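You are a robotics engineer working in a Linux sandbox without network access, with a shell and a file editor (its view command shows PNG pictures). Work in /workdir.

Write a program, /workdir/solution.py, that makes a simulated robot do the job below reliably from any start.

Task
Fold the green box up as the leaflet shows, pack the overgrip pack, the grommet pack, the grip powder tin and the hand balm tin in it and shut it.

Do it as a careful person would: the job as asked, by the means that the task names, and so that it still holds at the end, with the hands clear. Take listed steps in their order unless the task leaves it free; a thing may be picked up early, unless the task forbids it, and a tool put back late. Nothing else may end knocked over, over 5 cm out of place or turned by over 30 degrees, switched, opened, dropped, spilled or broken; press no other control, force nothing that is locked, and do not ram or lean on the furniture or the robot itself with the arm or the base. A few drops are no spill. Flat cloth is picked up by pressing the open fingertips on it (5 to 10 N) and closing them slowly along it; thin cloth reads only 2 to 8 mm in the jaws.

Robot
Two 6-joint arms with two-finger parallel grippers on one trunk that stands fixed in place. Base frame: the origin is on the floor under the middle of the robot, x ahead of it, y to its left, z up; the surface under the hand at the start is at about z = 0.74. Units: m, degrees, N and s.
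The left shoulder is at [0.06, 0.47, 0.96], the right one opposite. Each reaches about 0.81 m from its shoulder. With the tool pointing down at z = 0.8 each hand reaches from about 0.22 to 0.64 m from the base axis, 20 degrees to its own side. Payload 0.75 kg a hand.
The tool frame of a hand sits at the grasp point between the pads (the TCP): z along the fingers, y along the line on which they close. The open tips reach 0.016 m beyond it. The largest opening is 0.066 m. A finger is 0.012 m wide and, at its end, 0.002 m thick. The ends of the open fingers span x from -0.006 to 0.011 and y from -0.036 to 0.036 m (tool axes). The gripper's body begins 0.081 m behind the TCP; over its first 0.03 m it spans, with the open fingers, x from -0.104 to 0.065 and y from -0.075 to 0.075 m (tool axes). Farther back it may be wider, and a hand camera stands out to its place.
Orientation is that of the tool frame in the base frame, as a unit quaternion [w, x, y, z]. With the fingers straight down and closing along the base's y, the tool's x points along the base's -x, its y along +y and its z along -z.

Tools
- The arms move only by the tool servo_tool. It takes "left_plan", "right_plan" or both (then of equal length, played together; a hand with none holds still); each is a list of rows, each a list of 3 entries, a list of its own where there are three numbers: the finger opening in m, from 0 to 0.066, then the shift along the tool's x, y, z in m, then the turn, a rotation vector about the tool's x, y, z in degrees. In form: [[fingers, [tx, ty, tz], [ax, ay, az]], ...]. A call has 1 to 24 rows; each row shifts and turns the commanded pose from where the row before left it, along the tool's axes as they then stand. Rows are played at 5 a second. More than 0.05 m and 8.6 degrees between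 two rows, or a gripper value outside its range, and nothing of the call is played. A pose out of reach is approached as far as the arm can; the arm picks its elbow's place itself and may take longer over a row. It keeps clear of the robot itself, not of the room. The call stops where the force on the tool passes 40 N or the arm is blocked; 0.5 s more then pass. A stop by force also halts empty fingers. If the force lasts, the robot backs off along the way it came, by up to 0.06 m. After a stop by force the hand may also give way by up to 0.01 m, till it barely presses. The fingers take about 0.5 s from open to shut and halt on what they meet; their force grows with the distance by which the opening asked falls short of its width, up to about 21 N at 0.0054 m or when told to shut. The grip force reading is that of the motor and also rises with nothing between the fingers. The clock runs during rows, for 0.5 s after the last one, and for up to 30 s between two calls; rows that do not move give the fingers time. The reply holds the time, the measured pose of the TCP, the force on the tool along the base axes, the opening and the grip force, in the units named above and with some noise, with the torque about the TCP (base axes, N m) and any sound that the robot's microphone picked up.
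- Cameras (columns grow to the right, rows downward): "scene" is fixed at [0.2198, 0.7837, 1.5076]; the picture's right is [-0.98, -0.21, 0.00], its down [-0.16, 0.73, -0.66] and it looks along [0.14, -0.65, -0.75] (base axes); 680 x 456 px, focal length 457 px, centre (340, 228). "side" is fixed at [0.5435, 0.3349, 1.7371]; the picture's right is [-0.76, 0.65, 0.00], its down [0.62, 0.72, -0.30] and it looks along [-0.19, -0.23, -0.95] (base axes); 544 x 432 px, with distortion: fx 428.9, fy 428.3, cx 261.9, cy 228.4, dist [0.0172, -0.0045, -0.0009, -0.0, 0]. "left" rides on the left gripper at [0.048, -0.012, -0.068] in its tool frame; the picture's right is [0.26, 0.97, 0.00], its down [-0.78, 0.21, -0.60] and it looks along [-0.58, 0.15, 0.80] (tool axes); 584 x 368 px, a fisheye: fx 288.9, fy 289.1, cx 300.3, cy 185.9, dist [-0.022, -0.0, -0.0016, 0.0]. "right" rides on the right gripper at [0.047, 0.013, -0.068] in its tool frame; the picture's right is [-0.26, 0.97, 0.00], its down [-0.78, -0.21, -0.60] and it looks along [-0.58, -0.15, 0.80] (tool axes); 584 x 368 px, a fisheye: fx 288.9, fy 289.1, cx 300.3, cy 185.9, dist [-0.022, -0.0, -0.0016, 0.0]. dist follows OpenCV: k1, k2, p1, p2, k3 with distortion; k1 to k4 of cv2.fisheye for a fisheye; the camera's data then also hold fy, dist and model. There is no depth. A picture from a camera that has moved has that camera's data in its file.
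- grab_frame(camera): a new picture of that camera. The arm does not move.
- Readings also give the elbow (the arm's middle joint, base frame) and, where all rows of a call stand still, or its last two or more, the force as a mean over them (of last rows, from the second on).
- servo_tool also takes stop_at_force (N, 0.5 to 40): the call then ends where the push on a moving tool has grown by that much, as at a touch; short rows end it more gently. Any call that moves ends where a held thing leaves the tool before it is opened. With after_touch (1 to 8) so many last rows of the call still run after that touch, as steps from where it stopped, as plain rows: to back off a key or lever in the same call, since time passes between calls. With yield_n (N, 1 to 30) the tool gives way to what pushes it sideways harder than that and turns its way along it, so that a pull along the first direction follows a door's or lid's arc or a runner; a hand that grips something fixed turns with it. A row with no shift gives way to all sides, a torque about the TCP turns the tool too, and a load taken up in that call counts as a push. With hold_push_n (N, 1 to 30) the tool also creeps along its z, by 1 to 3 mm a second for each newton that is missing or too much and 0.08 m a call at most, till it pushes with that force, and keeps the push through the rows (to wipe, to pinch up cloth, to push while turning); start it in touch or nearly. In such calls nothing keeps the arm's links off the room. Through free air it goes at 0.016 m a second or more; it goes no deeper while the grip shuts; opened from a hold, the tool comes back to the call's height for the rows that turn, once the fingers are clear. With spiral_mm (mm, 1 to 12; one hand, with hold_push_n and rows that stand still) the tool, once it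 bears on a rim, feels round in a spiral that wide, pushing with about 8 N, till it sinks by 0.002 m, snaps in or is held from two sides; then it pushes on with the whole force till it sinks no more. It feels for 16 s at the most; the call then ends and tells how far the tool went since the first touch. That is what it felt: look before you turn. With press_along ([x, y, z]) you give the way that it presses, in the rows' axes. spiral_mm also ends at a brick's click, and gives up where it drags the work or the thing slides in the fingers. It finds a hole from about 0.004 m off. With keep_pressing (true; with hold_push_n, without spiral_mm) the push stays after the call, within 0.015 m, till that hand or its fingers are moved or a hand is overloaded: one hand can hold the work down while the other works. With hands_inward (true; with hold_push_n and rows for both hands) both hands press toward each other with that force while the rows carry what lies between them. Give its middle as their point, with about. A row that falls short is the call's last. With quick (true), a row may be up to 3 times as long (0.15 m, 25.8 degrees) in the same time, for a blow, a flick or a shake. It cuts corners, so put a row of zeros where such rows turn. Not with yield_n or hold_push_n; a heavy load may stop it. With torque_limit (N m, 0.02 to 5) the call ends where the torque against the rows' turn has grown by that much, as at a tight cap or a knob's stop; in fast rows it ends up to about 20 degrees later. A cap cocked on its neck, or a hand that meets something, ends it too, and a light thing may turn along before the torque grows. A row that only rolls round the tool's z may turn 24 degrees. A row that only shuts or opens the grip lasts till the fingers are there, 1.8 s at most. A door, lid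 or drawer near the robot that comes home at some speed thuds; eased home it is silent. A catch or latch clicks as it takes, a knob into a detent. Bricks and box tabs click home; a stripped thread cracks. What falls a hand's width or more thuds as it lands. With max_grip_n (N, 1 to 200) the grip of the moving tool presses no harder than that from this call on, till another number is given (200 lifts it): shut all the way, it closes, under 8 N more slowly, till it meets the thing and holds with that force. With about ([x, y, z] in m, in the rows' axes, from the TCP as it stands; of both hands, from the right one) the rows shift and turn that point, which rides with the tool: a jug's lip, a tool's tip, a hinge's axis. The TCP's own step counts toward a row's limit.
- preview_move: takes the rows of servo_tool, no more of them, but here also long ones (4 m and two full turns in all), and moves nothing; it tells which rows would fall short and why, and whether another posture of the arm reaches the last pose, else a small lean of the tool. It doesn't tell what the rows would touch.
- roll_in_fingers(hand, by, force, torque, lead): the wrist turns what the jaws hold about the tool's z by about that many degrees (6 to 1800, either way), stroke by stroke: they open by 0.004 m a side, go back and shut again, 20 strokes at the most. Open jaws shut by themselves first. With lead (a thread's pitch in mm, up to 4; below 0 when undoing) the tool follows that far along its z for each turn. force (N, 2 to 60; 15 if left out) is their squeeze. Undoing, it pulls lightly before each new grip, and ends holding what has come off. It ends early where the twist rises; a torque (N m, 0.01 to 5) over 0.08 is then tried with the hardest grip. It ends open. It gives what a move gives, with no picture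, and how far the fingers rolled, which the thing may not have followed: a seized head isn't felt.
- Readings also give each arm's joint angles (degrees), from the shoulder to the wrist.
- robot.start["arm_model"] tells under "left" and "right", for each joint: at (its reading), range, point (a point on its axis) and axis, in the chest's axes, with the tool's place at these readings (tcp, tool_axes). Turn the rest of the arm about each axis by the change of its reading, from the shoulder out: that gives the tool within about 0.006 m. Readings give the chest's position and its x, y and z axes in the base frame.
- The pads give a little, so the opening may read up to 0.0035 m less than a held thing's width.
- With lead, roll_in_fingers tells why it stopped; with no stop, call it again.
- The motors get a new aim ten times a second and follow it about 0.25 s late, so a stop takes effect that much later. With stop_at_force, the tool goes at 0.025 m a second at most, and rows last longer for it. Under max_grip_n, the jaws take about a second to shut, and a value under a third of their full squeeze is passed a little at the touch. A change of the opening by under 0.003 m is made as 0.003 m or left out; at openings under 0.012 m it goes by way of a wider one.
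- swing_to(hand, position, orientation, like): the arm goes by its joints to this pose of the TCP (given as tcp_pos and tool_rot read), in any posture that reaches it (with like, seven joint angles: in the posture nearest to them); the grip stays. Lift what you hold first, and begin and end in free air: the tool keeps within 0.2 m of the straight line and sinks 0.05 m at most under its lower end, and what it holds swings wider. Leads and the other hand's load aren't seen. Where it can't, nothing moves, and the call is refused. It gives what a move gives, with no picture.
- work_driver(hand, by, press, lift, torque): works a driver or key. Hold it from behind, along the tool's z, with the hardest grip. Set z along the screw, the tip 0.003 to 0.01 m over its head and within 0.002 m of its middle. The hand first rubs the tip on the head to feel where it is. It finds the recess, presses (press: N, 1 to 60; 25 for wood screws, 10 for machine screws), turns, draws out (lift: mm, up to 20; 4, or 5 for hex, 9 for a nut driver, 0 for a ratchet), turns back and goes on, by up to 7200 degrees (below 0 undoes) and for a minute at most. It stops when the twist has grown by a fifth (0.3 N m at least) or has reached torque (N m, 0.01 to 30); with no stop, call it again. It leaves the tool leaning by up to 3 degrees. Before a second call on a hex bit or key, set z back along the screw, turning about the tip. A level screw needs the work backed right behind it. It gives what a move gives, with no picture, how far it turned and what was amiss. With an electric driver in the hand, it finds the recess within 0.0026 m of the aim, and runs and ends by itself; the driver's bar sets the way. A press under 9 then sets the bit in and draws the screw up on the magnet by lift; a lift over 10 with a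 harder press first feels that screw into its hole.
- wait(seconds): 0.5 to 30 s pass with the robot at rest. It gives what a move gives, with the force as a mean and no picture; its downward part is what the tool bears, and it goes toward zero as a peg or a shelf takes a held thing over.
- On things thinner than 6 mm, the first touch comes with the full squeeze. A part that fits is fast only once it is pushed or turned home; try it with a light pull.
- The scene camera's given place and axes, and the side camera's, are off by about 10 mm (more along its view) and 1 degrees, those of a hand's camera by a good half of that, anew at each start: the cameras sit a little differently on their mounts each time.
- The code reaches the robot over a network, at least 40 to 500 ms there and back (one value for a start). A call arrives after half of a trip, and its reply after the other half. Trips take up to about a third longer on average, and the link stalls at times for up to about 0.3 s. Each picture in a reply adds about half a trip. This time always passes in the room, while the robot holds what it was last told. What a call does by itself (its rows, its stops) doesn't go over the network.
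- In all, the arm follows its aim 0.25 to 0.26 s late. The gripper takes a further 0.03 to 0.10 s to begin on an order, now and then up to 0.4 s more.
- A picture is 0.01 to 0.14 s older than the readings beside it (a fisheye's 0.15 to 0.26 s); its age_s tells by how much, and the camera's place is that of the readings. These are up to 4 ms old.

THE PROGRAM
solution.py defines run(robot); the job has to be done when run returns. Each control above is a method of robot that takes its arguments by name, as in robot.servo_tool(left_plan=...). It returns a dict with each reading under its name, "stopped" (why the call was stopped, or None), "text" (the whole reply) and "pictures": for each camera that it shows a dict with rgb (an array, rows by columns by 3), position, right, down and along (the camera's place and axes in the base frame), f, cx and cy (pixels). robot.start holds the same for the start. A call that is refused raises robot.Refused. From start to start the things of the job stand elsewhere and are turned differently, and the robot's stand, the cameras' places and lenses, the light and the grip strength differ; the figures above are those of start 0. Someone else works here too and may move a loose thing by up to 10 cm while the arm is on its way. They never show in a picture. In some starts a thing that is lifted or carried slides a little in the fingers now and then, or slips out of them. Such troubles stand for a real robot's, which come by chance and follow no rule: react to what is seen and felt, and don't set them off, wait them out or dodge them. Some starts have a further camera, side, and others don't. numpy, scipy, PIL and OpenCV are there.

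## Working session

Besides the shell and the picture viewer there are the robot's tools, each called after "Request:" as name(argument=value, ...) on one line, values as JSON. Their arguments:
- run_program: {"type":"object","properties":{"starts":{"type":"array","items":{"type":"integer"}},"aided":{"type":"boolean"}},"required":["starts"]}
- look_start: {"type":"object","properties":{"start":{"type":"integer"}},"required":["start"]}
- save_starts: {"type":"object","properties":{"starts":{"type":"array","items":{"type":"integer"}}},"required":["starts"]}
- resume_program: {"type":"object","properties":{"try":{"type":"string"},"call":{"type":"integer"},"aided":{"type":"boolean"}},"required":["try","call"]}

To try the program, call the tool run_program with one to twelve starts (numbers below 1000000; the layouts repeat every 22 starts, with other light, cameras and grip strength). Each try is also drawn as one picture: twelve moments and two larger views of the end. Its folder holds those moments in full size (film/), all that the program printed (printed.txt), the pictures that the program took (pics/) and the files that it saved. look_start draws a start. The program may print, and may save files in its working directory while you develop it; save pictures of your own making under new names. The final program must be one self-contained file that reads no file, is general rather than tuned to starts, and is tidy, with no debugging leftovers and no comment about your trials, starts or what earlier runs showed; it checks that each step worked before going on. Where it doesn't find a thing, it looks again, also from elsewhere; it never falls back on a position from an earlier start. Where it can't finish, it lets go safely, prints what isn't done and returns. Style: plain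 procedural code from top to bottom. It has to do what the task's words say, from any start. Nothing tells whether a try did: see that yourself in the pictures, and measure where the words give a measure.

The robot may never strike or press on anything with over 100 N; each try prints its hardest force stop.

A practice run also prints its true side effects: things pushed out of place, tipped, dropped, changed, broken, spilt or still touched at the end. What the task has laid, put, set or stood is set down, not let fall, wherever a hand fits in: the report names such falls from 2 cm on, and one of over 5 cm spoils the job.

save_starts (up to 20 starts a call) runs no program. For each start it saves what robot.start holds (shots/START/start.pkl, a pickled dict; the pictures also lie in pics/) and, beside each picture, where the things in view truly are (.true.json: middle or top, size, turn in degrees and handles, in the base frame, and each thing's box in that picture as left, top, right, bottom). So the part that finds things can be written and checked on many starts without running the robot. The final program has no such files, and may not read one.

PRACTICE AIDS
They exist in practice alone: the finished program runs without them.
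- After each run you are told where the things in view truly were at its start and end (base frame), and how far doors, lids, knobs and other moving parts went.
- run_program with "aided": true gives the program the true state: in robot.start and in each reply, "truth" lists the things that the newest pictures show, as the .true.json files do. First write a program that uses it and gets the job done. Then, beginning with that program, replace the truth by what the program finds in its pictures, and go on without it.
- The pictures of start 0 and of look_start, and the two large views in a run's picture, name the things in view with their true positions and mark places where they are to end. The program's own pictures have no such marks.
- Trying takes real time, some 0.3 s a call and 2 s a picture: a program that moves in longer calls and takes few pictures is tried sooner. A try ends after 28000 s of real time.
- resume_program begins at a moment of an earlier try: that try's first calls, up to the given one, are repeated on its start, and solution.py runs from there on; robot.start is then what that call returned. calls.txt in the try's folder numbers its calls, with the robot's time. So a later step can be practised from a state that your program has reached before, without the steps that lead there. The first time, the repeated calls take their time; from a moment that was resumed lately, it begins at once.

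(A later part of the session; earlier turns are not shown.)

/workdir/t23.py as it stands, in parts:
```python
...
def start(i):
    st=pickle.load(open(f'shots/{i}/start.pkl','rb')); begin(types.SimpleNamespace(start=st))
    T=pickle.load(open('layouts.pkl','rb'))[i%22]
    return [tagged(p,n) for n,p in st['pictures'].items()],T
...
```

```bash
cd /workdir && sed -n 921,1330p solution.py
```

```text
# ---------------------------------------------------------------- folding

SET = 0.63       # the share of a fold, beyond 12 degrees, that a crease keeps
HEADING = -8     # the box's heading that suits both arms

# Where the box is towed for each stage: the side to take, x, the least y, and the mm to keep free before it.
FOR_SIDES = ("right side", 0.39, 0.2, 215)
FOR_FRONT = ("left side", 0.37, 0.2, 215)
FOR_LID = ("left side", 0.368, 0.11, 92)

# Where the fingers straddle each small panel: a point on its crease, its way out and its length.
STRADDLE = {"lid flap": ((0, 272.5), Y, 45.1), "inner wall": ((0, -136.3), -Y, 52.0)}
for sx, flank in FLANK.items():
    STRADDLE[flank + " side"] = ((86.5 * sx, 0), sx * X, 53.2)
    STRADDLE[flank + " lid wing"] = ((82.5 * sx, 217), sx * X, 44.7)


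def straddle(root, out, back, tilt, gap, force=0):
    """The aim with one fingertip on the card behind a crease and the other out beyond the panel."""
    def aim_at(lean, back, tilt, gap, force):
        axes = tool(0, 0, -90 * abs(out[0])) @ turn(Y * lean)
        side = np.sign(axes[:, 1] @ box_axes() @ out)
        point = np.r_[root, 3 + 2.4 * sin(max(tilt, 0)) + 4.8 * abs(sin(lean))] - back * out
        return finger(point, turn(box_axes() @ np.cross(out, Z) * tilt) @ axes, -side, min(66, gap), -force * Z)

    lean = easiest("left", lambda lean: [aim_at(lean, 5, a, 60, 20) for a in (0, 45)], (0, -8, 8, -16, 16))
    return aim_at(lean, back, tilt, gap, force)


def land(hand, aim):
    """Come down onto the card and build up the aim's push."""
    fly(hand, raised(aim, 8), 75)
    move(hand, raised(aim, 0), between(raised(aim, 0), aim, 0.5), aim, step=0.003, free=False)


def pry(crease, tries):
    """Pin the card with one finger, press the other on a panel's edge and rock the hand to raise it."""
    (root, out, length), rest = STRADDLE[crease], max(0, slope(crease))
    reach = length * (cos(rest) - 0.1 * sin(rest))
    back, force, low = min(12, 62.5 - reach), (22, 22, 22, 25, 20, 27)[tries % 6], -2 - (tries % 3) * (rest < 5)
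    land("left", straddle(root, out, back, low, back + reach + 6, force))
    steps = [(low, 0), (low, 4.5), (low, 4.5), (0, 4.5), (2, 4.5), (4, 7.5)] + [(tilt, 7.5) for tilt in range(6, 45, 4)]
    aims = [straddle(root, out, back, tilt, back + reach - squeeze, force) for tilt, squeeze in steps]
    move("left", *[aim for aim in aims if room("left", aim) > -1], step=0.002, free=False)
    pause(2)
    tip, axes, opening, push = S["left"]["aim"]
    tip = tip + axes[:, 1] * np.sign(axes[2, 1]) * (OPEN - opening) / 2
    move("left", (tip, axes, OPEN, push / 2), step=0.004, free=False)
    lift_off("left", 25)


def upright(crease):
    """Pin the card with one finger and draw a half-raised panel upright with the other."""
    root, out, _ = STRADDLE[crease]
    back, steps = (16, [(0, 34), (8, 19)]) if crease == "inner wall" else (11, [(0, 32), (10, 14), (26, 12)])
    land("left", straddle(root, out, back, 0, 66, 18))
    move("left", *[straddle(root, out, back, tilt, gap, 18) for tilt, gap in steps], step=0.002, free=False)
    pause(2)
    move("left", straddle(root, out, back, 0, 55 if crease == "inner wall" else 36, 10), step=0.004, free=False)
    lift_off("left", 60)
    S["x"][INDEX[crease]] = 47 if crease == "inner wall" else max(61, angle(crease))


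def pinching(crease, slant, force=0, tilt=48):
    """The shut hand's aim on a panel that stands at a slant."""
    root, out, length = STRADDLE[crease]
    point = np.r_[root, 1.5] + (length - 15) * (cos(slant) * out + sin(slant) * Z)
    return finger(point, straddle(root, out, 0, min(tilt, slant - 84), 0)[1], 0, 0, -force * Z)


def pinch(crease):
    """Take a raised panel by its faces."""
    root, out, length = STRADDLE[crease]
    around = raised(straddle(root, out, 15, 0, 48), length - 20)
    if np.linalg.norm(S["left"]["aim"][0] - around[0]) > 0.03:
        fly("left", around, 75)
    move("left", around, *[pinching(crease, 84)] * 3, free=False)


def release(crease):
    root, out, length = STRADDLE[crease]
    around = raised(straddle(root, out, 15, 0, 30), length - 16)
    move("left", around, around, raised(around, 35), step=0.015)


def bend(crease, most):
    """Pinch an upright panel and bend it over so far that it stays up."""
    tilt = easiest("left", lambda tilt: [pinching(crease, most, 15, tilt)], (48, 43, 38, 33, 28))
    pinch(crease)
    move("left", *[pinching(crease, a, 4, tilt) for a in np.linspace(90, 86 + tilt, 6)], step=0.005, free=False)
    move("left", *[pinching(crease, a, 11, tilt) for a in np.linspace(90 + tilt, most, 6)],
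         step=0.004, free=False, max_grip_n=8)
    pause(5)
    move("left", *[pinching(crease, a, 0, tilt) for a in np.linspace(most, 90, 7)],
         step=0.006, free=False, max_grip_n=200)
    release(crease)
    S["x"][INDEX[crease]] = SET * (most - 12)


def slope(crease):
    return angle(crease) + angle("wall top") * (crease == "inner wall")


def measure(crease):
    """Find a panel's angle: from where the hand is while it lies low, else from above."""
    (root, out, _), expected = STRADDLE[crease], angle(crease)
    if expected > 45 or not glance("left", [crease], 0.72) or angle(crease) > 50:
        S["x"][INDEX[crease]] = expected
        look(crease, over=(root[0] - 20 * abs(out[0]), root[1] - 20 * out[1]))


def fold(crease, least, most=None, home=None):
    """Work a panel's crease until it stands by itself at the least angle or more."""
    for tries in range(24):
        if slope(crease) >= least:
            return
        if home and tries % 6 == 5:
            tow(*home)
        with attempt("left"):
            if slope(crease) < 29:
                pry(crease, tries)
            elif slope(crease) < 52 or not most:
                upright(crease)
            else:
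                bend(crease, most)
        measure(crease)
    raise RuntimeError(f"the {crease} does not come up")


def drag(hand, pose):
    """Slide the box, held by one hand, to another place on the table."""
    tip, axes, opening, push = S[hand]["aim"]
    grip, own, start, aims = in_box(tip), box_axes().T @ axes, S["x"][:3].copy(), []
    for t in np.linspace(0.2, 1, 5):
        S["x"][:3] = start + t * (pose - start)
        aims.append((at(*grip), box_axes() @ own, opening, push))
    move(hand, *aims, step=0.008, free=False)


def clear_of_board(x, least, front):
    """The box's pose, no farther left than needed, that leaves so many mm free before the floor's middle."""
    place, heading, size = S["board"]
    grid = np.array([(a, b, 0) for a in np.linspace(-0.5, 0.5, 9) for b in np.linspace(-0.5, 0.5, 13)])
    corners = place + grid * size @ turn(Z * heading).T / 1000
    for y in np.arange(least, 0.36, 0.005):
        near = (corners - [x, y, 0]) @ turn(Z * HEADING) * 1000
        if not ((abs(near[:, 0]) < 100) & (near[:, 1] > -front)).any():
            break
    return np.array([x, y, HEADING])


def tow(crease, x, least, front):
    """Draw the box by a raised side to where both hands work well on it."""
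    pose = clear_of_board(x, least, front)
    for _ in range(3):
        if (abs(S["x"][:3] - pose) < (0.014, 0.016, 6)).all():
            return
        with attempt("left"):
            pinch(crease)
            drag("left", pose)
            release(crease)
        look(crease, over=(STRADDLE[crease][0][0] * 0.7, 0))


# A finger's sweeps round an ear: the ear's angle, and the hand's twist, opening, lean and tilt.
FIRST_SWEEP = np.array([(-15, 90, 66, 18, 2), (33, 90, 25, 18, 2), (50, 65, 16, 18, 2), (62, 45, 20, 14, 2),
                        (95, 30, 28, 5, 2), (108, 20, 33, 0, 2), (132, 10, 46, 0, 2)]).T
SECOND_SWEEP = np.array([(42, 146, 65, 14, 3), (70, 136, 46, 14, 3), (100, 112, 31, 14, 6), (125, 78, 37, 14, 12),
                         (145, 63, 58, 14, 18), (156, 56, 66, 14, 20)]).T


def turn_ear(sx, sy):
    """Pin the card beside an ear with one finger, and sweep the ear in with the other like a pair of compasses."""
    rest = angle(ear_name(sx, sy))
    second = rest > 48
    sweep, pin, most = (SECOND_SWEEP, (11, 60), 156) if second else (FIRST_SWEEP, (39, 119), 112)
    flip = -1 if second and sx * sy > 0 else 1

    def aim_at(a):
        twist, gap, lean, tilt = (np.interp(a, sweep[0], row) for row in sweep[1:])
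        axes = tool(0, 0, twist * sx * sy) @ turn(X * tilt * sy) @ turn(Y * (lean * sx - 4 * flip)) * [flip, flip, 1]
        return finger((pin[0] * sx, pin[1] * sy, 4), axes, sy * flip, gap, -17 * Z)

    land("left", aim_at(rest - 22))
    move("left", *[aim_at(a) for a in np.linspace(rest - 10, most, 20)], step=0.006, free=False)
    pause(4)
    S["x"][INDEX[ear_name(sx, sy)]] = SET * (most - 20)
    move("left", *[aim_at(a) for a in np.linspace(most, SET * (most - 20), 10)], step=0.006, free=False)
    lift_off("left", 70)


def square_side(sx, least):
    """Draw a side back upright if the ears have pushed it out."""
    side = FLANK[sx] + " side"
    root, out, _ = STRADDLE[side]
    for _ in range(2):
        if angle(side) >= least:
            return
        with attempt("left"):
            land("left", straddle(root, out, 25, 0, 62, 14))
            move("left", *[straddle(root, out, 25, 0, gap, 14) for gap in (17, 17, 17, 36)], step=0.003, free=False)
            lift_off("left", 70)
        look(side, ear_name(sx, -1), ear_name(sx, 1), over=(56 * sx, 0))


def ear_name(sx, sy):
    return FLANK[sx] + (" back ear" if sy > 0 else " front ear")


def fold_ear(sx, sy, least):
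    """Sweep an ear until it stays turned in by the least angle or more."""
    side, ear = FLANK[sx] + " side", ear_name(sx, sy)
    for _ in range(4):
        if angle(ear) >= least:
            return
        if not locked(side):
            square_side(sx, 74)
            tow(*FOR_FRONT)
        with attempt("left"):
            turn_ear(sx, sy)
        look(*[side] * (not locked(side)), ear, over=(56 * sx, 40 * sy))
    if angle(ear) < least - 8:
        raise RuntimeError(f"the {ear} does not turn in")


def fold_sides():
    fold("right side", 76, 150)
    tow(*FOR_SIDES)
    fold("left side", 76, 150, FOR_SIDES)


def fold_ears():
    for least in (49, 78):
        for sx, sy in ((-1, 1), (1, -1), (-1, -1), (1, 1)):
            fold_ear(sx, sy, least)


def fold_lid_flaps():
    for sx in (1, -1):
        fold(FLANK[sx] + " lid wing", 86, 164, FOR_LID)
    fold("lid flap", 50, home=FOR_LID)
    for sx in (-1, 1):
        wing = FLANK[sx] + " lid wing"
        look(ear_name(sx, 1), over=(56 * sx, 60))
        fold_ear(sx, 1, 82)
        measure(wing)
        if angle(wing) < 89:
            with attempt("left"):
                upright(wing)
            measure(wing)
            fold(wing, 82, 164)
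    tow(*FOR_LID)


# ---------------------------------------------------------------- the front wall

def on_panel(panel, x, reach, *angles, off=3.5):
    """Place, in the box's axes, of a point on a panel's outside when the creases that lead to it stand so."""
    state, name = S["x"].copy(), panel
    for value in angles[::-1]:
        state[INDEX[name]], name = value, PANELS[name][0]
    origin, axes = panel_frames(state)[panel]
    crease = PANELS[panel][1][1]
    return in_box(origin + axes @ [x, crease + reach * np.sign(crease), -off] / 1000)


def prod(point, push=(0, 0, 0), gap=0, aside=-10):
    """The aim of the right hand that reaches in from the front, one finger above the other."""
    span = np.linalg.norm((at(*point) - SHOULDER["right"])[:2])
    pitch = np.interp(span, (0.5, 0.6, 0.66, 0.74), (27, 36, 44, 57))
    return finger(point, attitude(bearing("right", at(*point)) + aside, pitch, 0, -90), -1, gap, push)


def stand_by():
    """Hold the right hand ready before the box, out of the left one's way."""
    fly("right", (np.array([0.33, -0.17, TABLE + 0.13]), attitude(65, 20), OPEN, 0 * Z), 110)


def raise_front():
    """Pin the floor, and plough the front wall up with the right hand until the inner wall lies level.

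    If the inner wall is bent over already, one finger pushes the front wall and the other comes down on top.
    """
    def plough(wall, inner, reach, force):
        push = force * np.array([0, sin(wall + inner), cos(wall + inner)])
        return prod(on_panel("inner wall", -56, reach, wall, 9, inner), push)

    rest, before = angle("front wall"), (-56, -195, 12)
    start = [(0, 5, 36, 0), (0, 50, 8, 2)]
    if rest > 25:
        inner, reach = (0, -9) if slope("inner wall") > 75 else (max(50, slope("inner wall")), 13)
        before = on_panel("inner wall", -56, reach, rest, 9, inner) - 24 * Y
        start = [(rest, inner, reach, 0), (rest, inner, reach, 5 if inner else 2)]
    _, inner, reach, force = start[-1]
    rise = [(wall, inner, reach, force + 1) for wall in np.linspace(rest + 10, 85, 6)] + [(91, inner, reach + 2, 4)]
    over = [plough(91, inner + 2, 19, 4), plough(91, inner + 10, 25, 4), plough(91, max(75, inner + 12), 25, 6)]
    if not inner:
        rise, over = rise[:-1], [prod((-56, -85, 52), 3 * Y, 48), prod((-56, -83, 20), Y - 6 * Z, 48)]
    land("left", finger((0, 25, 3.5), tool(0, -20), 0, 0, -22 * Z))
    fly("right", prod(before), 70)
    for aims, step, seconds in (([plough(*stage) for stage in start + rise], 0.006, 6), (over, 0.003, 2)):
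        move("right", *aims, step=step, free=False)
        pause(seconds)
    lift_off("left", 95)


def roller(y, z, gap, force=0):
    """The left hand's aim astride the front wall, with its inner fingertip at a place."""
    return finger((52, y, z), tool(-5, 0), 1, gap, -force * Z)


def roll_inner():
    """Roll the inner wall down with the left hand and pinch it to the front wall, at its foot if need be."""
    def rolling(dip):
        return roller(40 * cos(dip) - 70, 57 - 40 * sin(dip), 40 * cos(dip) + 9, 4 * cos(dip))

    move("left", roller(-45, 98, 66))
    move("left", roller(-45, 62, 66), roller(-45, 49, 62, 5), roller(-42, 43, 41, 5), step=0.004, free=False)
    lift_off("right", 35)
    for gap in (35, 30, 35):
        if S["left"]["opening"] > 0.014:
            arc = [rolling(dip) for dip in range(36, 83, 9)]
            move("left", *arc, roller(-71, 17, 0), roller(-73, 17, 0), step=0.003, free=False)
        if S["left"]["opening"] > 0.014:
            move("left", roller(gap - 79, 17, gap), roller(gap - 79, 13, gap), step=0.004, free=False)
            down = roller(-51, 12, 27), roller(-64, 6, 8), roller(-71, 5, 0), roller(-73, 5, 0)
            move("left", *down, step=0.003, free=False)
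    if not 0.0065 < S["left"]["opening"] < 0.014:
        raise Setback("the inner wall is not down")
    S["x"][:2] = at(0, in_box(tip_pose("left")[0])[1] + 73, 0)[:2]
    move("left", roller(-73, in_box(S["left"]["aim"][0])[2], 0), free=False)


def grip(hand, gap):
    move(hand, *[(None, None, gap / 1000)] * 3, free=False)


def tow_front(least):
    """Draw the box by its front wall towards the right hand."""
    grip("left", 0)
    stand_by()
    drag("left", clear_of_board(0.37, least, 92))


def press_tabs():
    """Press on the wall's fold while the left hand draws the tabs over their slots and lets them sink."""
    fly("right", prod((-50, -61, 80)), 100)
    move("right", prod((-50, -61, 64)), step=0.008)
    grip("left", 9.5)
    for force, gap in ((19, 0), (25, 0), (30, 9.5), (33, 11), (36, 9.5), (38, 12)):
        move("right", *[prod((-50, -61, 56), (0, force / 5, -force))] * 4, step=0.002, free=False)
        if gap and S["clicks"] < 2:
            grip("left", 0)
            grip("left", gap)
        if S["clicks"] >= 2:
            break
    move("right", raised(S["right"]["aim"], 6), raised(S["right"]["aim"], 24), step=0.004, free=False)
    move("right", prod((-56, -110, 105)))


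def lock_front():
    S["clicks"] = 0
    for _ in range(5):
        if angle("front wall") < 20:
            fold("inner wall", 39, home=FOR_FRONT)
        for sx in FLANK:
            square_side(sx, 82)
        tow(*FOR_FRONT)
        with attempt("left", "right", wider=0.05):
            if angle("front wall") < 80:
                raise_front()
            roll_inner()
            for _ in range(3):
                if S["clicks"] < 2:
                    tow_front(0.2)
                    with attempt("right"):
                        press_tabs()
            tow_front(0.11)
            move("left", roller(-45, 14, 56), roller(-45, 14, 56), roller(-45, 75, 56), step=0.015)
        stand_by()
        if S["clicks"] >= 2:
            for crease, value in LOCKED.items():
                forget(INDEX[crease], 0.3, value)
            look(over=(0, 0))
            return
        look("front wall", "inner wall", "left side", "right side", over=(0, -60))
    raise RuntimeError("the front wall does not lock")


# ---------------------------------------------------------------- packing

def grasp(hand, name):
    """The open hand's aim round one of the goods, across its width."""
    place, heading, _ = S[name]
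    point = np.r_[place[:2], TABLE + (0.01 if inside(place) else 0.0145)]
    turns = range(0, 360, 30 if "tin" in name else 180)
    headings = sorted((heading + t for t in turns), key=lambda h: abs(wrap(h - bearing(hand, place))))
    choices = [(h, pitch, roll) for roll in (0, 8, -8, 14, -14) for pitch in (8, 0, 16, 24, 32, 40) for h in headings]

    def aim_at(choice):
        return point, attitude(*choice), OPEN, 0 * Z

    return aim_at(easiest(hand, lambda choice: [aim_at(choice), raised(aim_at(choice), 70)], choices))


def berth(hand, slot, most):
    """The aim that sets a held thing on the box's floor, with the hand pitched no more than it has to be."""
    def aim_at(pitch):
        return finger((*slot, 10), tool(0, pitch, 90) if hand == "right" else tool(0, -pitch, -90), 0, 0)
```

```bash
cd /workdir && sed -n 1425,1555p solution.py; python - <<'E'
import ast,re,collections
s=open('/workdir/solution.py').read()
t=ast.parse(s)
names=collections.Counter(n.id for n in ast.walk(t) if isinstance(n,ast.Name))
for n in t.body:
    if isinstance(n,ast.FunctionDef) and names[n.name]==0: print('unused fn',n.name)
    if isinstance(n,ast.Assign):
        for x in ast.walk(n.targets[0]):
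            if isinstance(x,ast.Name) and names[x.id]<2: print('unused',x.id)
for f in ast.walk(t):
    if isinstance(f,ast.FunctionDef):
        st=collections.Counter(); ld=collections.Counter()
        for x in ast.walk(f):
            if isinstance(x,ast.Name): (st if isinstance(x.ctx,ast.Store) else ld)[x.id]+=1
        for k in list(st)+[a.arg for a in f.args.args]:
            if not ld[k] and k!='_': print(f.name,'unused local',k)
E
```

```text
        look(over=(0, 0))
    raise RuntimeError(f"the {name} does not go in")


def pack():
    for name in SLOT:
        clear("left")
        search_table(name)
        stow(name)
# ---------------------------------------------------------------- the lid

def from_behind(point, push=(0, 0, 0), gap=0):
    """The aim of the left hand that reaches in from behind the box, its fingers side by side."""
    return finger(point, tool(0, -42, -90), 0, gap, push)


def set_back_wall():
    """Lift the lid by its flap so far that the back wall stays half raised."""
    def on_flap(wall, lid, flap, gap=0):
        return finger(on_panel("lid flap", 20, 30, wall, lid, flap, off=0), tool(0, wall + lid + flap - 90), 0, gap)

    up = (15, 9, 60), (38, 10, 50), (60, 10, 42), (80, 10, 36)
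    down = (62, 5, 48), (42, 2, 60), (42, 2, 60, 50), (42, 2, 60, 50)
    fly("left", on_flap(0, 0, 68, 62), 90)
    move("left", *[on_flap(0, 0, 72)] * 3, free=False)
    move("left", *[on_flap(*stage) for stage in up], step=0.012, free=False)
    pause(2)
    if S["left"]["opening"] < 0.0008:
        raise Setback("the flap is not in the hand")
    move("left", *[on_flap(*stage) for stage in down], step=0.012, free=False)
    lift_off("left", 45)


def raise_lid():
    """Hold the box by a side, push the lid upright, and bring it over with its front edge between the fingers."""
    def on_lid(wall, lid, lean, gap=42):
        return finger(on_panel("lid", 42, 120, wall, lid, off=3), tool(0, -lean), 1, gap)

    hold = finger((-86, -36, 41), tool(-3, 39, 90), 0, 0, -6 * Z)
    fly("right", raised(hold, 0, 30), 90)
    move("right", raised(hold, 0), raised(hold, 0), hold, free=False)
    if angle("back wall") < 15:
        set_back_wall()
    else:
        fly("left", finger((42, 290, 190), tool(0, 0), 0, 0), 190)
    move("left", (at(42, 290, 190), None, 0), (at(42, 300, 75), tool(0, -68)), (at(42, 232, 60),))
    for stage in (32, 2, 72, 0), (50, 4, 72, 0), (68, 7, 72, 0), (86, 9, 76, 0), (86, 9, 76, 46), (88, 10, 50, 46):
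        move("left", on_lid(*stage), step=0.012, free=False)
    move("right", raised(hold, 0), *[raised(hold, 0, 24)] * 2, (at(-86, -64, 72),), (at(-86, -125, 85),), step=0.012)
    for stage in (90, 18, 40), (90, 30, 28), (90, 43, 16), (90, 56, 6), (90, 56, 36):
        move("left", on_lid(*stage), step=0.008, free=False)
        check_arrival("left", "the lid")


def tuck_flap():
    """Back the box with the left hand, and guide the flap in behind the front wall with the right one."""
    def guide(lid, flap, force, gap=55):
        facing = 70 + lid + flap
        push = (0, -force * sin(facing), force * cos(facing))
        return prod(on_panel("lid flap", -35, 26, 90, lid, flap), push, gap, 10)

    move("right", prod((-35, -130, 150), gap=55, aside=10), raised(guide(54, 66, 0), 16))
    move("right", guide(54, 80, 2), guide(56, 88, 3, 44), step=0.004, free=False)
    move("left", (at(35, 30, 150),), from_behind((0, 90, 130), gap=60), from_behind((-35, 110, 48), gap=60))
    move("left", from_behind((-35, 82, 44), -2 * Y, 60), step=0.005, free=False)
    stages = (62, 94, 3, 34), (66, 105, 4, 33), (71, 105, 4, 33), (77, 102, 4, 36)
    move("right", *[guide(*stage) for stage in stages], step=0.004, free=False)
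    check_arrival("right", "the flap")
    tip, axes, opening, _ = S["right"]["aim"]
    x, y, z = in_box(tip + axes[:, 1] * opening / 2)
    steep = turn(axes[:, 0] * 20) @ axes
    on_top = finger((x, y, z), steep, 1, 46, -2 * Z), finger((x, y, z - 4), steep, 1, 66, -2 * Z)
    move("right", *on_top, step=0.003, free=False)
    for z in (62, 56):
        move("right", finger((x, y - 4, z), steep, 1, 66, -4 * Z), step=0.003, free=False)
    pause(12)
    move("left", from_behind((-35, 110, 50), gap=60), from_behind((-35, 120, 120), gap=60), step=0.015)
    lift_off("right", 80)


def press_lid():
    """Press down a lid whose flap is only part of the way in."""
    fly("right", prod((-35, -55, 112)), 112)
    move("right", prod((-35, -60, 56), (0, 0, -8)), step=0.003, free=False)
    pause(12)
    lift_off("right", 80)


def see_lid():
    """Find how far the lid is down, from the front and from above."""
    def posture(wall, lid):
        return {**SHUT, "back wall": wall, "lid": lid, "lid flap": 179 - lid if lid > 72 else 66}

    stand_by()
    fly("left", hover("left", at(-60, 0, 250), -10, 0, S["x"][2] - bearing("left", at(-60, 0, 0))), 250)
    pause(5)
    pics = pictures("left") + [picture("right")]
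    postures = [posture(88, lid) for lid in (94, 88, 82, 76, 68, 58, 50)]
    postures += [posture(*angles) for angles in ((70, 55), (52, 46), (48, 25), (44, 4), (22, 0), (0, 0))]
    before, results = (S["x"], S["P"]), []
    for angles in postures:
        S["x"], S["P"] = map(np.copy, before)
        for crease, value in angles.items():
            forget(INDEX[crease], 1.5, value)
        forget(PART["box"], [0.01, 0.01, 3])
        fit(pics, box_edges, (20, 12, 6, 3))
        results.append((support(pics, angles), S["x"], S["P"]))
    _, S["x"], S["P"] = max(results, key=lambda result: result[0])


def shut_lid():
    clear("right")
    look(over=(0, 40))
    for _ in range(4):
        clear("left")
        with attempt("left", "right", wider=0.03):
            if angle("lid") < 20:
                raise_lid()
                tuck_flap()
            elif angle("lid") > 72:
                press_lid()
        see_lid()
        if angle("lid") > 86:
            return
    raise RuntimeError("the lid does not stay shut")


# ---------------------------------------------------------------- the job

def survey():
    find_blank()
unused fn run
search_box unused local score
match_outline unused local row
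```

```bash
cd /workdir && printf '\n\n' >> src/h_pack.py && ./fin && python - <<'E'
import re
s=open('/workdir/solution.py').read()
print([m.start() for m in re.finditer(r'[^\n]\n\n?# -----',s)], len(re.findall(r'\n{4,}',s)), len(re.findall(r' +\n',s)))
E
python -m py_compile solution.py && cp solution.py bak/final_2.py
```

```text
1582 lines, longest 120
[] 0 0
```

Request:
run_program(starts=[212,213,214,215,216,217,218,219,220,221,222,223], aided=false)

```text
start 212: the program ran to its end; ended at 1680 s after 803 calls; force stops 0; side effects: none; picture: runs/074_start212/film.png
truly, at the start (base frame, m): green box middle [0.373, 0.14, 0.741], turned 31.0 degrees; overgrip pack middle [0.417, -0.149, 0.758], turned -76.0 degrees; green box inside top [0.372, 0.141, 0.743], turned 31.0 degrees; grommet pack middle [0.436, -0.227, 0.758], turned -76.0 degrees; grip powder tin middle [0.315, -0.172, 0.758], turned -76.0 degrees; hand balm tin middle [0.334, -0.25, 0.758], turned -76.0 degrees; goods board middle [0.373, -0.199, 0.746], turned -76.0 degrees; green box left side middle [0.276, 0.081, 0.741], turned to -0.0 degrees (shut 90.0, open 0.0); green box left front ear middle [0.33, -0.007, 0.741], turned to -0.0 degrees (shut 90.0, open 0.0); green box front wall middle [0.426, 0.051, 0.741], turned to -0.0 degrees (shut 90.0, open 0.0); green box wall top middle [0.442, 0.026, 0.741], turned to -0.0 degrees (shut 90.0, open 0.0); green box left back ear middle [0.223, 0.168, 0.741], turned to 0.0 degrees (shut 90.0, open 0.0); red t-shirt middle [0.617, -0.344, 0.772], its own corners (two of the hem, then the upper outer ends) [[0.696, -0.34, 0.741], [0.624, -0.348, 0.741], [0.568, -0.246, 0.741], [0.672, -0.421, 0.741]], the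 middle of its top edge [0.533, -0.322, 0.745], 21% lying open; green box back wall middle [0.319, 0.228, 0.741], turned to -0.0 degrees (shut 90.0, open 0.0); green box inner wall middle [0.457, 0.001, 0.741], turned to 0.0 degrees (shut 90.0, open 0.0); green box right side middle [0.469, 0.199, 0.741], turned to -0.0 degrees (shut 90.0, open 0.0)
truly, at the end (base frame, m): green box middle [0.359, 0.096, 0.741], turned -7.0 degrees; green box inside top [0.359, 0.098, 0.743], turned -7.0 degrees; goods board middle [0.373, -0.199, 0.746], turned -76.0 degrees; green box wall top middle [0.35, 0.023, 0.795], turned to 88.0 degrees (shut 90.0, open 0.0); green box lid middle [0.36, 0.103, 0.791], turned to 94.8 degrees (shut 90.0, open 0.0); green box front wall middle [0.35, 0.02, 0.768], turned to 89.5 degrees (shut 90.0, open 0.0); green box inner wall middle [0.35, 0.027, 0.769], turned to 91.3 degrees (shut 90.0, open 0.0); green box left lid wing middle [0.28, 0.111, 0.771], turned to 96.0 degrees (shut 90.0, open 0.0); green box lid flap middle [0.351, 0.032, 0.766], turned to 84.9 degrees (shut 90.0, open 0.0); green box left side middle [0.274, 0.107, 0.768], turned to 91.4 degrees (shut 90.0, open 0.0); green box back wall middle [0.368, 0.173, 0.768], turned to 87.8 degrees (shut 90.0, open 0.0); green box right lid wing middle [0.439, 0.091, 0.771], turned to 94.2 degrees (shut 90.0, open 0.0); green box right side middle [0.445, 0.086, 0.768], turned to 89.7 degrees (shut 90.0, open 0.0); red t-shirt middle [0.617, -0.344, 0.772], its own corners (two of the hem, then the upper outer ends) [[0.696, -0.34, 0.741], [0.624, -0.348, 0.741], [0.568, -0.246, 0.741], [0.672, -0.421, 0.741]], the middle of its top edge [0.533, -0.322, 0.745], 21% lying open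; box leaflet middle [0.687, 0.151, 0.873], turned -97.0 degrees
truly, parts that move: green box left side turns from 90 (shut) to 0 (open) degrees: -0 at the start, -0 to 146.2 on the way, 91.4 at the end; green box left front ear turns from 90 (shut) to 0 (open) degrees: -0 at the start, -22.4 to 144.5 on the way, 89.6 at the end; green box front wall turns from 90 (shut) to 0 (open) degrees: -0 at the start, -0.9 to 90.9 on the way, 89.5 at the end; green box wall top turns from 90 (shut) to 0 (open) degrees: -0 at the start, -0.1 to 97.6 on the way, 88 at the end; green box left back ear turns from 90 (shut) to 0 (open) degrees: 0 at the start, -22.7 to 149.9 on the way, 89.5 at the end; green box back wall turns from 90 (shut) to 0 (open) degrees: -0 at the start, -0.5 to 90.5 on the way, 87.8 at the end; green box inner wall turns from 90 (shut) to 0 (open) degrees: 0 at the start, -1.3 to 106.5 on the way, 91.3 at the end; green box right side turns from 90 (shut) to 0 (open) degrees: -0 at the start, -0 to 144.4 on the way, 89.7 at the end

start 213: the program ran to its end; ended at 1656 s after 803 calls; force stops 0; side effects: none; picture: runs/074_start213/film.png
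truly, at the start (base frame, m): green box middle [0.402, 0.158, 0.741], turned 29.0 degrees; overgrip pack middle [0.31, -0.195, 0.758], turned 95.0 degrees; green box inside top [0.401, 0.16, 0.743], turned 29.0 degrees; grommet pack middle [0.303, -0.115, 0.758], turned 95.0 degrees; grip powder tin middle [0.415, -0.187, 0.758], turned 95.0 degrees; hand balm tin middle [0.408, -0.107, 0.758], turned 95.0 degrees; green box front wall middle [0.452, 0.068, 0.741], turned to -0.0 degrees (shut 90.0, open 0.0); green box left side middle [0.303, 0.103, 0.741], turned to -0.0 degrees (shut 90.0, open 0.0); green box wall top middle [0.467, 0.042, 0.741], turned to -0.0 degrees (shut 90.0, open 0.0); green box left front ear middle [0.353, 0.014, 0.741], turned to -0.0 degrees (shut 90.0, open 0.0); green box right side middle [0.501, 0.213, 0.741], turned to -0.0 degrees (shut 90.0, open 0.0); green box back wall middle [0.351, 0.248, 0.741], turned to -0.0 degrees (shut 90.0, open 0.0); green box inner wall middle [0.481, 0.016, 0.741], turned to -0.0 degrees (shut 90.0, open 0.0); green box right front ear middle [0.55, 0.124, 0.741], turned to -0.0 degrees (shut 90.0, open 0.0); green box left back ear middle [0.253, 0.193, 0.741], turned to 0.0 degrees (shut 90.0, open 0.0); green box right back ear middle [0.45, 0.303, 0.741], turned to 0.0 degrees (shut 90.0, open 0.0)
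truly, at the end (base frame, m): green box middle [0.374, 0.102, 0.741], turned -6.0 degrees; green box inside top [0.374, 0.103, 0.743], turned -6.0 degrees; goods board middle [0.362, -0.152, 0.746], turned 95.0 degrees; green box lid middle [0.375, 0.108, 0.791], turned to 94.1 degrees (shut 90.0, open 0.0); green box wall top middle [0.366, 0.029, 0.795], turned to 78.4 degrees (shut 90.0, open 0.0); green box front wall middle [0.365, 0.025, 0.768], turned to 89.6 degrees (shut 90.0, open 0.0); green box left lid wing middle [0.295, 0.114, 0.771], turned to 95.2 degrees (shut 90.0, open 0.0); green box left side middle [0.288, 0.111, 0.768], turned to 91.2 degrees (shut 90.0, open 0.0); green box inner wall middle [0.366, 0.032, 0.77], turned to 100.6 degrees (shut 90.0, open 0.0); green box back wall middle [0.382, 0.178, 0.768], turned to 88.5 degrees (shut 90.0, open 0.0); green box right side middle [0.46, 0.092, 0.768], turned to 89.6 degrees (shut 90.0, open 0.0); red t-shirt middle [0.617, -0.344, 0.772], its own corners (two of the hem, then the upper outer ends) [[0.696, -0.339, 0.741], [0.624, -0.348, 0.741], [0.568, -0.246, 0.741], [0.672, -0.421, 0.741]], the middle of its top edge [0.533, -0.322, 0.745], 21% lying open; box leaflet middle [0.693, 0.178, 0.873], turned -78.0 degrees
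truly, parts that move: green box front wall turns from 90 (shut) to 0 (open) degrees: -0 at the start, -0.2 to 90.5 on the way, 89.6 at the end; green box left side turns from 90 (shut) to 0 (open) degrees: -0 at the start, -0 to 148.3 on the way, 91.2 at the end; green box wall top turns from 90 (shut) to 0 (open) degrees: -0 at the start, -0 to 80.3 on the way, 78.4 at the end; green box left front ear turns from 90 (shut) to 0 (open) degrees: -0 at the start, -27.8 to 147 on the way, 89.6 at the end; green box right side turns from 90 (shut) to 0 (open) degrees: -0 at the start, -0 to 144.2 on the way, 89.6 at the end; green box back wall turns from 90 (shut) to 0 (open) degrees: -0 at the start, -0.8 to 90.4 on the way, 88.5 at the end; green box inner wall turns from 90 (shut) to 0 (open) degrees: -0 at the start, -0 to 123.8 on the way, 100.6 at the end; green box right front ear turns from 90 (shut) to 0 (open) degrees: -0 at the start, -17.3 to 145.7 on the way, 89.6 at the end

start 214: the program ran to its end; ended at 1579 s after 854 calls; force stops 1, the hardest at 40 N; side effects: none; picture: runs/074_start214/film.png
truly, at the start (base frame, m): green box middle [0.437, 0.128, 0.741], turned 19.0 degrees; overgrip pack middle [0.36, -0.214, 0.758], turned 8.0 degrees; green box inside top [0.436, 0.13, 0.743], turned 19.0 degrees; grommet pack middle [0.439, -0.203, 0.758], turned 8.0 degrees; grip powder tin middle [0.373, -0.319, 0.758], turned 8.0 degrees; hand balm tin middle [0.452, -0.307, 0.758], turned 8.0 degrees; green box left side middle [0.33, 0.092, 0.741], turned to -0.0 degrees (shut 90.0, open 0.0); goods board middle [0.406, -0.263, 0.746], turned 8.0 degrees; green box left back ear middle [0.297, 0.189, 0.741],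 turned to 0.0 degrees (shut 90.0, open 0.0); green box left front ear middle [0.363, -0.005, 0.741], turned to -0.0 degrees (shut 90.0, open 0.0); green box back wall middle [0.404, 0.226, 0.741], turned to -0.0 degrees (shut 90.0, open 0.0); green box front wall middle [0.47, 0.031, 0.741], turned to -0.0 degrees (shut 90.0, open 0.0); green box wall top middle [0.48, 0.002, 0.741], turned to -0.0 degrees (shut 90.0, open 0.0); green box inner wall middle [0.49, -0.025, 0.741], turned to 0.0 degrees (shut 90.0, open 0.0); green box left lid wing middle [0.274, 0.289, 0.741], turned to 0.0 degrees (shut 90.0, open 0.0); green box right side middle [0.544, 0.165, 0.741], turned to -0.0 degrees (shut 90.0, open 0.0)
truly, at the end (base frame, m): green box middle [0.381, 0.105, 0.741], turned -7.0 degrees; green box inside top [0.381, 0.107, 0.743], turned -7.0 degrees; goods board middle [0.406, -0.263, 0.746], turned 8.0 degrees; green box lid middle [0.381, 0.111, 0.791], turned to 93.8 degrees (shut 90.0, open 0.0); green box wall top middle [0.371, 0.033, 0.795], turned to 84.3 degrees (shut 90.0, open 0.0); green box left lid wing middle [0.302, 0.119, 0.771], turned to 95.8 degrees (shut 90.0, open 0.0); green box left side middle [0.295, 0.116, 0.768], turned to 91.4 degrees (shut 90.0, open 0.0); green box front wall middle [0.371, 0.029, 0.768], turned to 89.5 degrees (shut 90.0, open 0.0); green box inner wall middle [0.372, 0.036, 0.769], turned to 94.9 degrees (shut 90.0, open 0.0); green box back wall middle [0.391, 0.182, 0.768], turned to 88.9 degrees (shut 90.0, open 0.0); green box right lid wing middle [0.462, 0.099, 0.771], turned to 92.5 degrees (shut 90.0, open 0.0); green box right side middle [0.467, 0.094, 0.768], turned to 89.6 degrees (shut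 90.0, open 0.0)
truly, parts that move: green box left side turns from 90 (shut) to 0 (open) degrees: -0 at the start, -0 to 147.5 on the way, 91.4 at the end; green box left back ear turns from 90 (shut) to 0 (open) degrees: 0 at the start, -26.2 to 150.1 on the way, 89.6 at the end; green box left front ear turns from 90 (shut) to 0 (open) degrees: -0 at the start, -25.9 to 146.1 on the way, 89.6 at the end; green box back wall turns from 90 (shut) to 0 (open) degrees: -0 at the start, -0.5 to 90.4 on the way, 88.9 at the end; green box front wall turns from 90 (shut) to 0 (open) degrees: -0 at the start, -2.4 to 90.9 on the way, 89.5 at the end; green box wall top turns from 90 (shut) to 0 (open) degrees: -0 at the start, -0 to 96 on the way, 84.3 at the end; green box inner wall turns from 90 (shut) to 0 (open) degrees: 0 at the start, 0 to 109.2 on the way, 94.9 at the end; green box left lid wing turns from 90 (shut) to 0 (open) degrees: 0 at the start, 0 to 164.4 on the way, 95.8 at the end

start 215: the program ran to its end; ended at 1939 s after 868 calls; force stops 0; side effects: none; picture: runs/074_start215/film.png
truly, at the start (base frame, m): green box middle [0.393, 0.269, 0.741], turned 25.0 degrees; overgrip pack middle [0.364, -0.057, 0.758], turned 5.0 degrees; green box inside top [0.392, 0.27, 0.743], turned 25.0 degrees; grommet pack middle [0.444, -0.049, 0.758], turned 5.0 degrees; grip powder tin middle [0.372, -0.161, 0.758], turned 5.0 degrees; hand balm tin middle [0.451, -0.154, 0.758], turned 5.0 degrees; green box left side middle [0.291, 0.22, 0.741], turned to -0.0 degrees (shut 90.0, open 0.0); green box front wall middle [0.437, 0.176, 0.741], turned to -0.0 degrees (shut 90.0, open 0.0); green box back wall middle [0.349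, 0.362, 0.741], turned to -0.0 degrees (shut 90.0, open 0.0); green box right side middle [0.495, 0.317, 0.741], turned to -0.0 degrees (shut 90.0, open 0.0); green box wall top middle [0.45, 0.149, 0.741], turned to -0.0 degrees (shut 90.0, open 0.0); green box left front ear middle [0.335, 0.128, 0.741], turned to -0.0 degrees (shut 90.0, open 0.0); green box left back ear middle [0.247, 0.313, 0.741], turned to 0.0 degrees (shut 90.0, open 0.0); goods board middle [0.407, -0.108, 0.746], turned 5.0 degrees; green box inner wall middle [0.463, 0.122, 0.741], turned to -0.0 degrees (shut 90.0, open 0.0); green box right front ear middle [0.539, 0.225, 0.741], turned to -0.0 degrees (shut 90.0, open 0.0)
truly, at the end (base frame, m): green box middle [0.361, 0.109, 0.741], turned -5.0 degrees; green box inside top [0.361, 0.11, 0.743], turned -5.0 degrees; goods board middle [0.407, -0.108, 0.746], turned 5.0 degrees; green box lid middle [0.362, 0.116, 0.792], turned to 94.5 degrees (shut 90.0, open 0.0); green box wall top middle [0.355, 0.035, 0.795], turned to 78.3 degrees (shut 90.0, open 0.0); green box left lid wing middle [0.282, 0.12, 0.771], turned to 95.5 degrees (shut 90.0, open 0.0); green box front wall middle [0.354, 0.032, 0.768], turned to 89.6 degrees (shut 90.0, open 0.0); green box left side middle [0.276, 0.116, 0.768], turned to 91.4 degrees (shut 90.0, open 0.0); green box inner wall middle [0.355, 0.039, 0.77], turned to 100.8 degrees (shut 90.0, open 0.0); green box back wall middle [0.368, 0.186, 0.768], turned to 87.8 degrees (shut 90.0, open 0.0); green box right lid wing middle [0.442, 0.106, 0.771], turned to 94.3 degrees (shut 90.0, open 0.0); green box right side middle [0.448, 0.101, 0.768], turned to 89.7 degrees (shut 90.0, open 0.0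); red t-shirt middle [0.717, -0.294, 0.772], its own corners (two of the hem, then the upper outer ends) [[0.796, -0.29, 0.741], [0.724, -0.298, 0.741], [0.668, -0.196, 0.741], [0.772, -0.371, 0.741]], the middle of its top edge [0.633, -0.272, 0.745], 21% lying open
truly, parts that move: green box left side turns from 90 (shut) to 0 (open) degrees: -0 at the start, -0 to 147.7 on the way, 91.4 at the end; green box front wall turns from 90 (shut) to 0 (open) degrees: -0 at the start, -0.2 to 90.8 on the way, 89.6 at the end; green box back wall turns from 90 (shut) to 0 (open) degrees: -0 at the start, -0.5 to 90.4 on the way, 87.8 at the end; green box right side turns from 90 (shut) to 0 (open) degrees: -0 at the start, -0 to 144.7 on the way, 89.7 at the end; green box wall top turns from 90 (shut) to 0 (open) degrees: -0 at the start, -0.4 to 80.2 on the way, 78.3 at the end; green box left front ear turns from 90 (shut) to 0 (open) degrees: -0 at the start, -26.8 to 146.4 on the way, 89.6 at the end; green box left back ear turns from 90 (shut) to 0 (open) degrees: 0 at the start, -27.1 to 149.2 on the way, 89.5 at the end; green box inner wall turns from 90 (shut) to 0 (open) degrees: -0 at the start, -0 to 124.5 on the way, 100.8 at the end

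start 216: the program ran to its end; ended at 1872 s after 921 calls; force stops 2, the hardest at 46 N; side effects: none; picture: runs/074_start216/film.png
truly, at the start (base frame, m): green box middle [0.328, 0.17, 0.741], turned -13.0 degrees; overgrip pack middle [0.546, -0.14, 0.758], turned -101.0 degrees; green box inside top [0.329, 0.171, 0.743], turned -13.0 degrees; grommet pack middle [0.531, -0.219, 0.758], turned -101.0 degrees; grip powder tin middle [0.444, -0.118, 0.758], turned -101.0 degrees; hand balm tin middle [0.428, -0.197, 0.758], turned -101.0 degrees; green box front wall middle [0.305, 0.069, 0.741], turned to -0.0 degrees (shut 90.0, open 0.0); green box wall top middle [0.298, 0.04, 0.741], turned to -0.0 degrees (shut 90.0, open 0.0); green box right front ear middle [0.415, 0.044, 0.741], turned to -0.0 degrees (shut 90.0, open 0.0); green box inner wall middle [0.291, 0.011, 0.741], turned to -0.0 degrees (shut 90.0, open 0.0); goods board middle [0.485, -0.167, 0.746], turned -101.0 degrees; green box right side middle [0.438, 0.144, 0.741], turned to -0.0 degrees (shut 90.0, open 0.0); green box left front ear middle [0.195, 0.096, 0.741], turned to -0.0 degrees (shut 90.0, open 0.0); green box left side middle [0.218, 0.196, 0.741], turned to -0.0 degrees (shut 90.0, open 0.0); green box back wall middle [0.352, 0.27, 0.741], turned to -0.0 degrees (shut 90.0, open 0.0); green box right back ear middle [0.462, 0.244, 0.741], turned to 0.0 degrees (shut 90.0, open 0.0)
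truly, at the end (base frame, m): green box middle [0.362, 0.092, 0.741], turned -9.0 degrees; green box inside top [0.362, 0.093, 0.743], turned -9.0 degrees; goods board middle [0.484, -0.167, 0.746], turned -101.0 degrees; green box wall top middle [0.35, 0.019, 0.795], turned to 78.2 degrees (shut 90.0, open 0.0); green box lid middle [0.363, 0.097, 0.791], turned to 93.6 degrees (shut 90.0, open 0.0); green box front wall middle [0.349, 0.016, 0.768], turned to 89.6 degrees (shut 90.0, open 0.0); green box inner wall middle [0.351, 0.023, 0.77], turned to 100.8 degrees (shut 90.0, open 0.0); green box left lid wing middle [0.283, 0.108, 0.771], turned to 94.9 degrees (shut 90.0, open 0.0); green box left side middle [0.277, 0.106, 0.768], turned to 91.1 degrees (shut 90.0, open 0.0); green box back wall middle [0.375, 0.168, 0.768], turned to 89.1 degrees (shut 90.0, open 0.0); green box right side middle [0.448, 0.077, 0.768], turned to 89.6 degrees (shut 90.0, open 0.0); red t-shirt middle [0.667, -0.394, 0.772], its own corners (two of the hem, then the upper outer ends) [[0.746, -0.39, 0.741], [0.674, -0.398, 0.741], [0.618, -0.296, 0.741], [0.722, -0.471, 0.741]], the middle of its top edge [0.583, -0.372, 0.745], 21% lying open
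truly, parts that move: green box front wall turns from 90 (shut) to 0 (open) degrees: -0 at the start, -0.1 to 100.5 on the way, 89.6 at the end; green box wall top turns from 90 (shut) to 0 (open) degrees: -0 at the start, -0 to 80.5 on the way, 78.2 at the end; green box right front ear turns from 90 (shut) to 0 (open) degrees: -0 at the start, -13.8 to 145.1 on the way, 89.6 at the end; green box inner wall turns from 90 (shut) to 0 (open) degrees: -0 at the start, -0 to 121 on the way, 100.8 at the end; green box right side turns from 90 (shut) to 0 (open) degrees: -0 at the start, -0.1 to 142.9 on the way, 89.6 at the end; green box left front ear turns from 90 (shut) to 0 (open) degrees: -0 at the start, -22.6 to 146.5 on the way, 89.6 at the end; green box left side turns from 90 (shut) to 0 (open) degrees: -0 at the start, -0 to 146.3 on the way, 91.1 at the end; green box back wall turns from 90 (shut) to 0 (open) degrees: -0 at the start, -0.3 to 89.4 on the way, 89.1 at the end

start 217: the program ran to its end; ended at 1488 s after 800 calls; force stops 0; side effects: none; picture: runs/074_start217/film.png
truly, at the start (base frame, m): green box middle [0.356, 0.1, 0.741], turned 16.0 degrees; overgrip pack middle [0.39, -0.296, 0.758], turned -159.0 degrees; green box inside top [0.355, 0.102, 0.743], turned 16.0 degrees; grommet pack middle [0.316, -0.325, 0.758], turned -159.0 degrees; grip powder tin middle [0.354, -0.198, 0.758], turned -159.0 degrees; hand balm tin middle [0.279, -0.227, 0.758], turned -159.0 degrees; goods board middle [0.335, -0.259, 0.746], turned -159.0 degrees; green box left side middle [0.247, 0.069, 0.741], turned to -0.0 degrees (shut 90.0, open 0.0); green box left front ear middle [0.276, -0.03, 0.741], turned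 to -0.0 degrees (shut 90.0, open 0.0); green box front wall middle [0.384, 0.001, 0.741], turned to -0.0 degrees (shut 90.0, open 0.0); green box inner wall middle [0.401, -0.056, 0.741], turned to -0.0 degrees (shut 90.0, open 0.0); green box wall top middle [0.393, -0.028, 0.741], turned to -0.0 degrees (shut 90.0, open 0.0); green box left back ear middle [0.218, 0.167, 0.741], turned to 0.0 degrees (shut 90.0, open 0.0); green box back wall middle [0.327, 0.199, 0.741], turned to -0.0 degrees (shut 90.0, open 0.0); red t-shirt middle [0.667, -0.394, 0.772], its own corners (two of the hem, then the upper outer ends) [[0.746, -0.39, 0.741], [0.674, -0.398, 0.741], [0.618, -0.296, 0.741], [0.722, -0.471, 0.741]], the middle of its top edge [0.583, -0.372, 0.745], 21% lying open; green box right side middle [0.464, 0.132, 0.741], turned to -0.0 degrees (shut 90.0, open 0.0)
truly, at the end (base frame, m): green box middle [0.367, 0.102, 0.741], turned -9.0 degrees; green box inside top [0.367, 0.104, 0.743], turned -9.0 degrees; goods board middle [0.335, -0.259, 0.746], turned -159.0 degrees; green box lid middle [0.368, 0.109, 0.791], turned to 94.8 degrees (shut 90.0, open 0.0); green box wall top middle [0.356, 0.03, 0.795], turned to 78.7 degrees (shut 90.0, open 0.0); green box front wall middle [0.355, 0.026, 0.768], turned to 89.6 degrees (shut 90.0, open 0.0); green box left lid wing middle [0.289, 0.119, 0.771], turned to 95.7 degrees (shut 90.0, open 0.0); green box inner wall middle [0.357, 0.033, 0.77], turned to 100.4 degrees (shut 90.0, open 0.0); green box left side middle [0.282, 0.115, 0.768], turned to 90.8 degrees (shut 90.0, open 0.0); green box lid flap middle [0.357, 0.038, 0.766], turned to 85.0 degrees (shut 90.0, open 0.0); green box back wall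 middle [0.379, 0.179, 0.768], turned to 87.8 degrees (shut 90.0, open 0.0); green box right lid wing middle [0.447, 0.095, 0.771], turned to 94.4 degrees (shut 90.0, open 0.0); green box right side middle [0.453, 0.089, 0.768], turned to 89.7 degrees (shut 90.0, open 0.0); box leaflet middle [0.683, 0.231, 0.873], turned -75.0 degrees; red t-shirt middle [0.667, -0.394, 0.772], its own corners (two of the hem, then the upper outer ends) [[0.746, -0.39, 0.741], [0.674, -0.398, 0.741], [0.618, -0.296, 0.741], [0.722, -0.471, 0.741]], the middle of its top edge [0.583, -0.372, 0.745], 21% lying open
truly, parts that move: green box left side turns from 90 (shut) to 0 (open) degrees: -0 at the start, -0 to 146.8 on the way, 90.8 at the end; green box left front ear turns from 90 (shut) to 0 (open) degrees: -0 at the start, -24 to 146 on the way, 89.6 at the end; green box front wall turns from 90 (shut) to 0 (open) degrees: -0 at the start, -0.2 to 90.8 on the way, 89.6 at the end; green box inner wall turns from 90 (shut) to 0 (open) degrees: -0 at the start, -0 to 123.1 on the way, 100.4 at the end; green box wall top turns from 90 (shut) to 0 (open) degrees: -0 at the start, -0 to 80.4 on the way, 78.7 at the end; green box left back ear turns from 90 (shut) to 0 (open) degrees: 0 at the start, -24.3 to 148.9 on the way, 89.5 at the end; green box back wall turns from 90 (shut) to 0 (open) degrees: -0 at the start, -0.4 to 90.4 on the way, 87.8 at the end; green box right side turns from 90 (shut) to 0 (open) degrees: -0 at the start, -0 to 144.2 on the way, 89.7 at the end

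start 218: the program ran to its end; ended at 1748 s after 865 calls; force stops 1, the hardest at 40 N; side effects: none; picture: runs/074_start218/film.png
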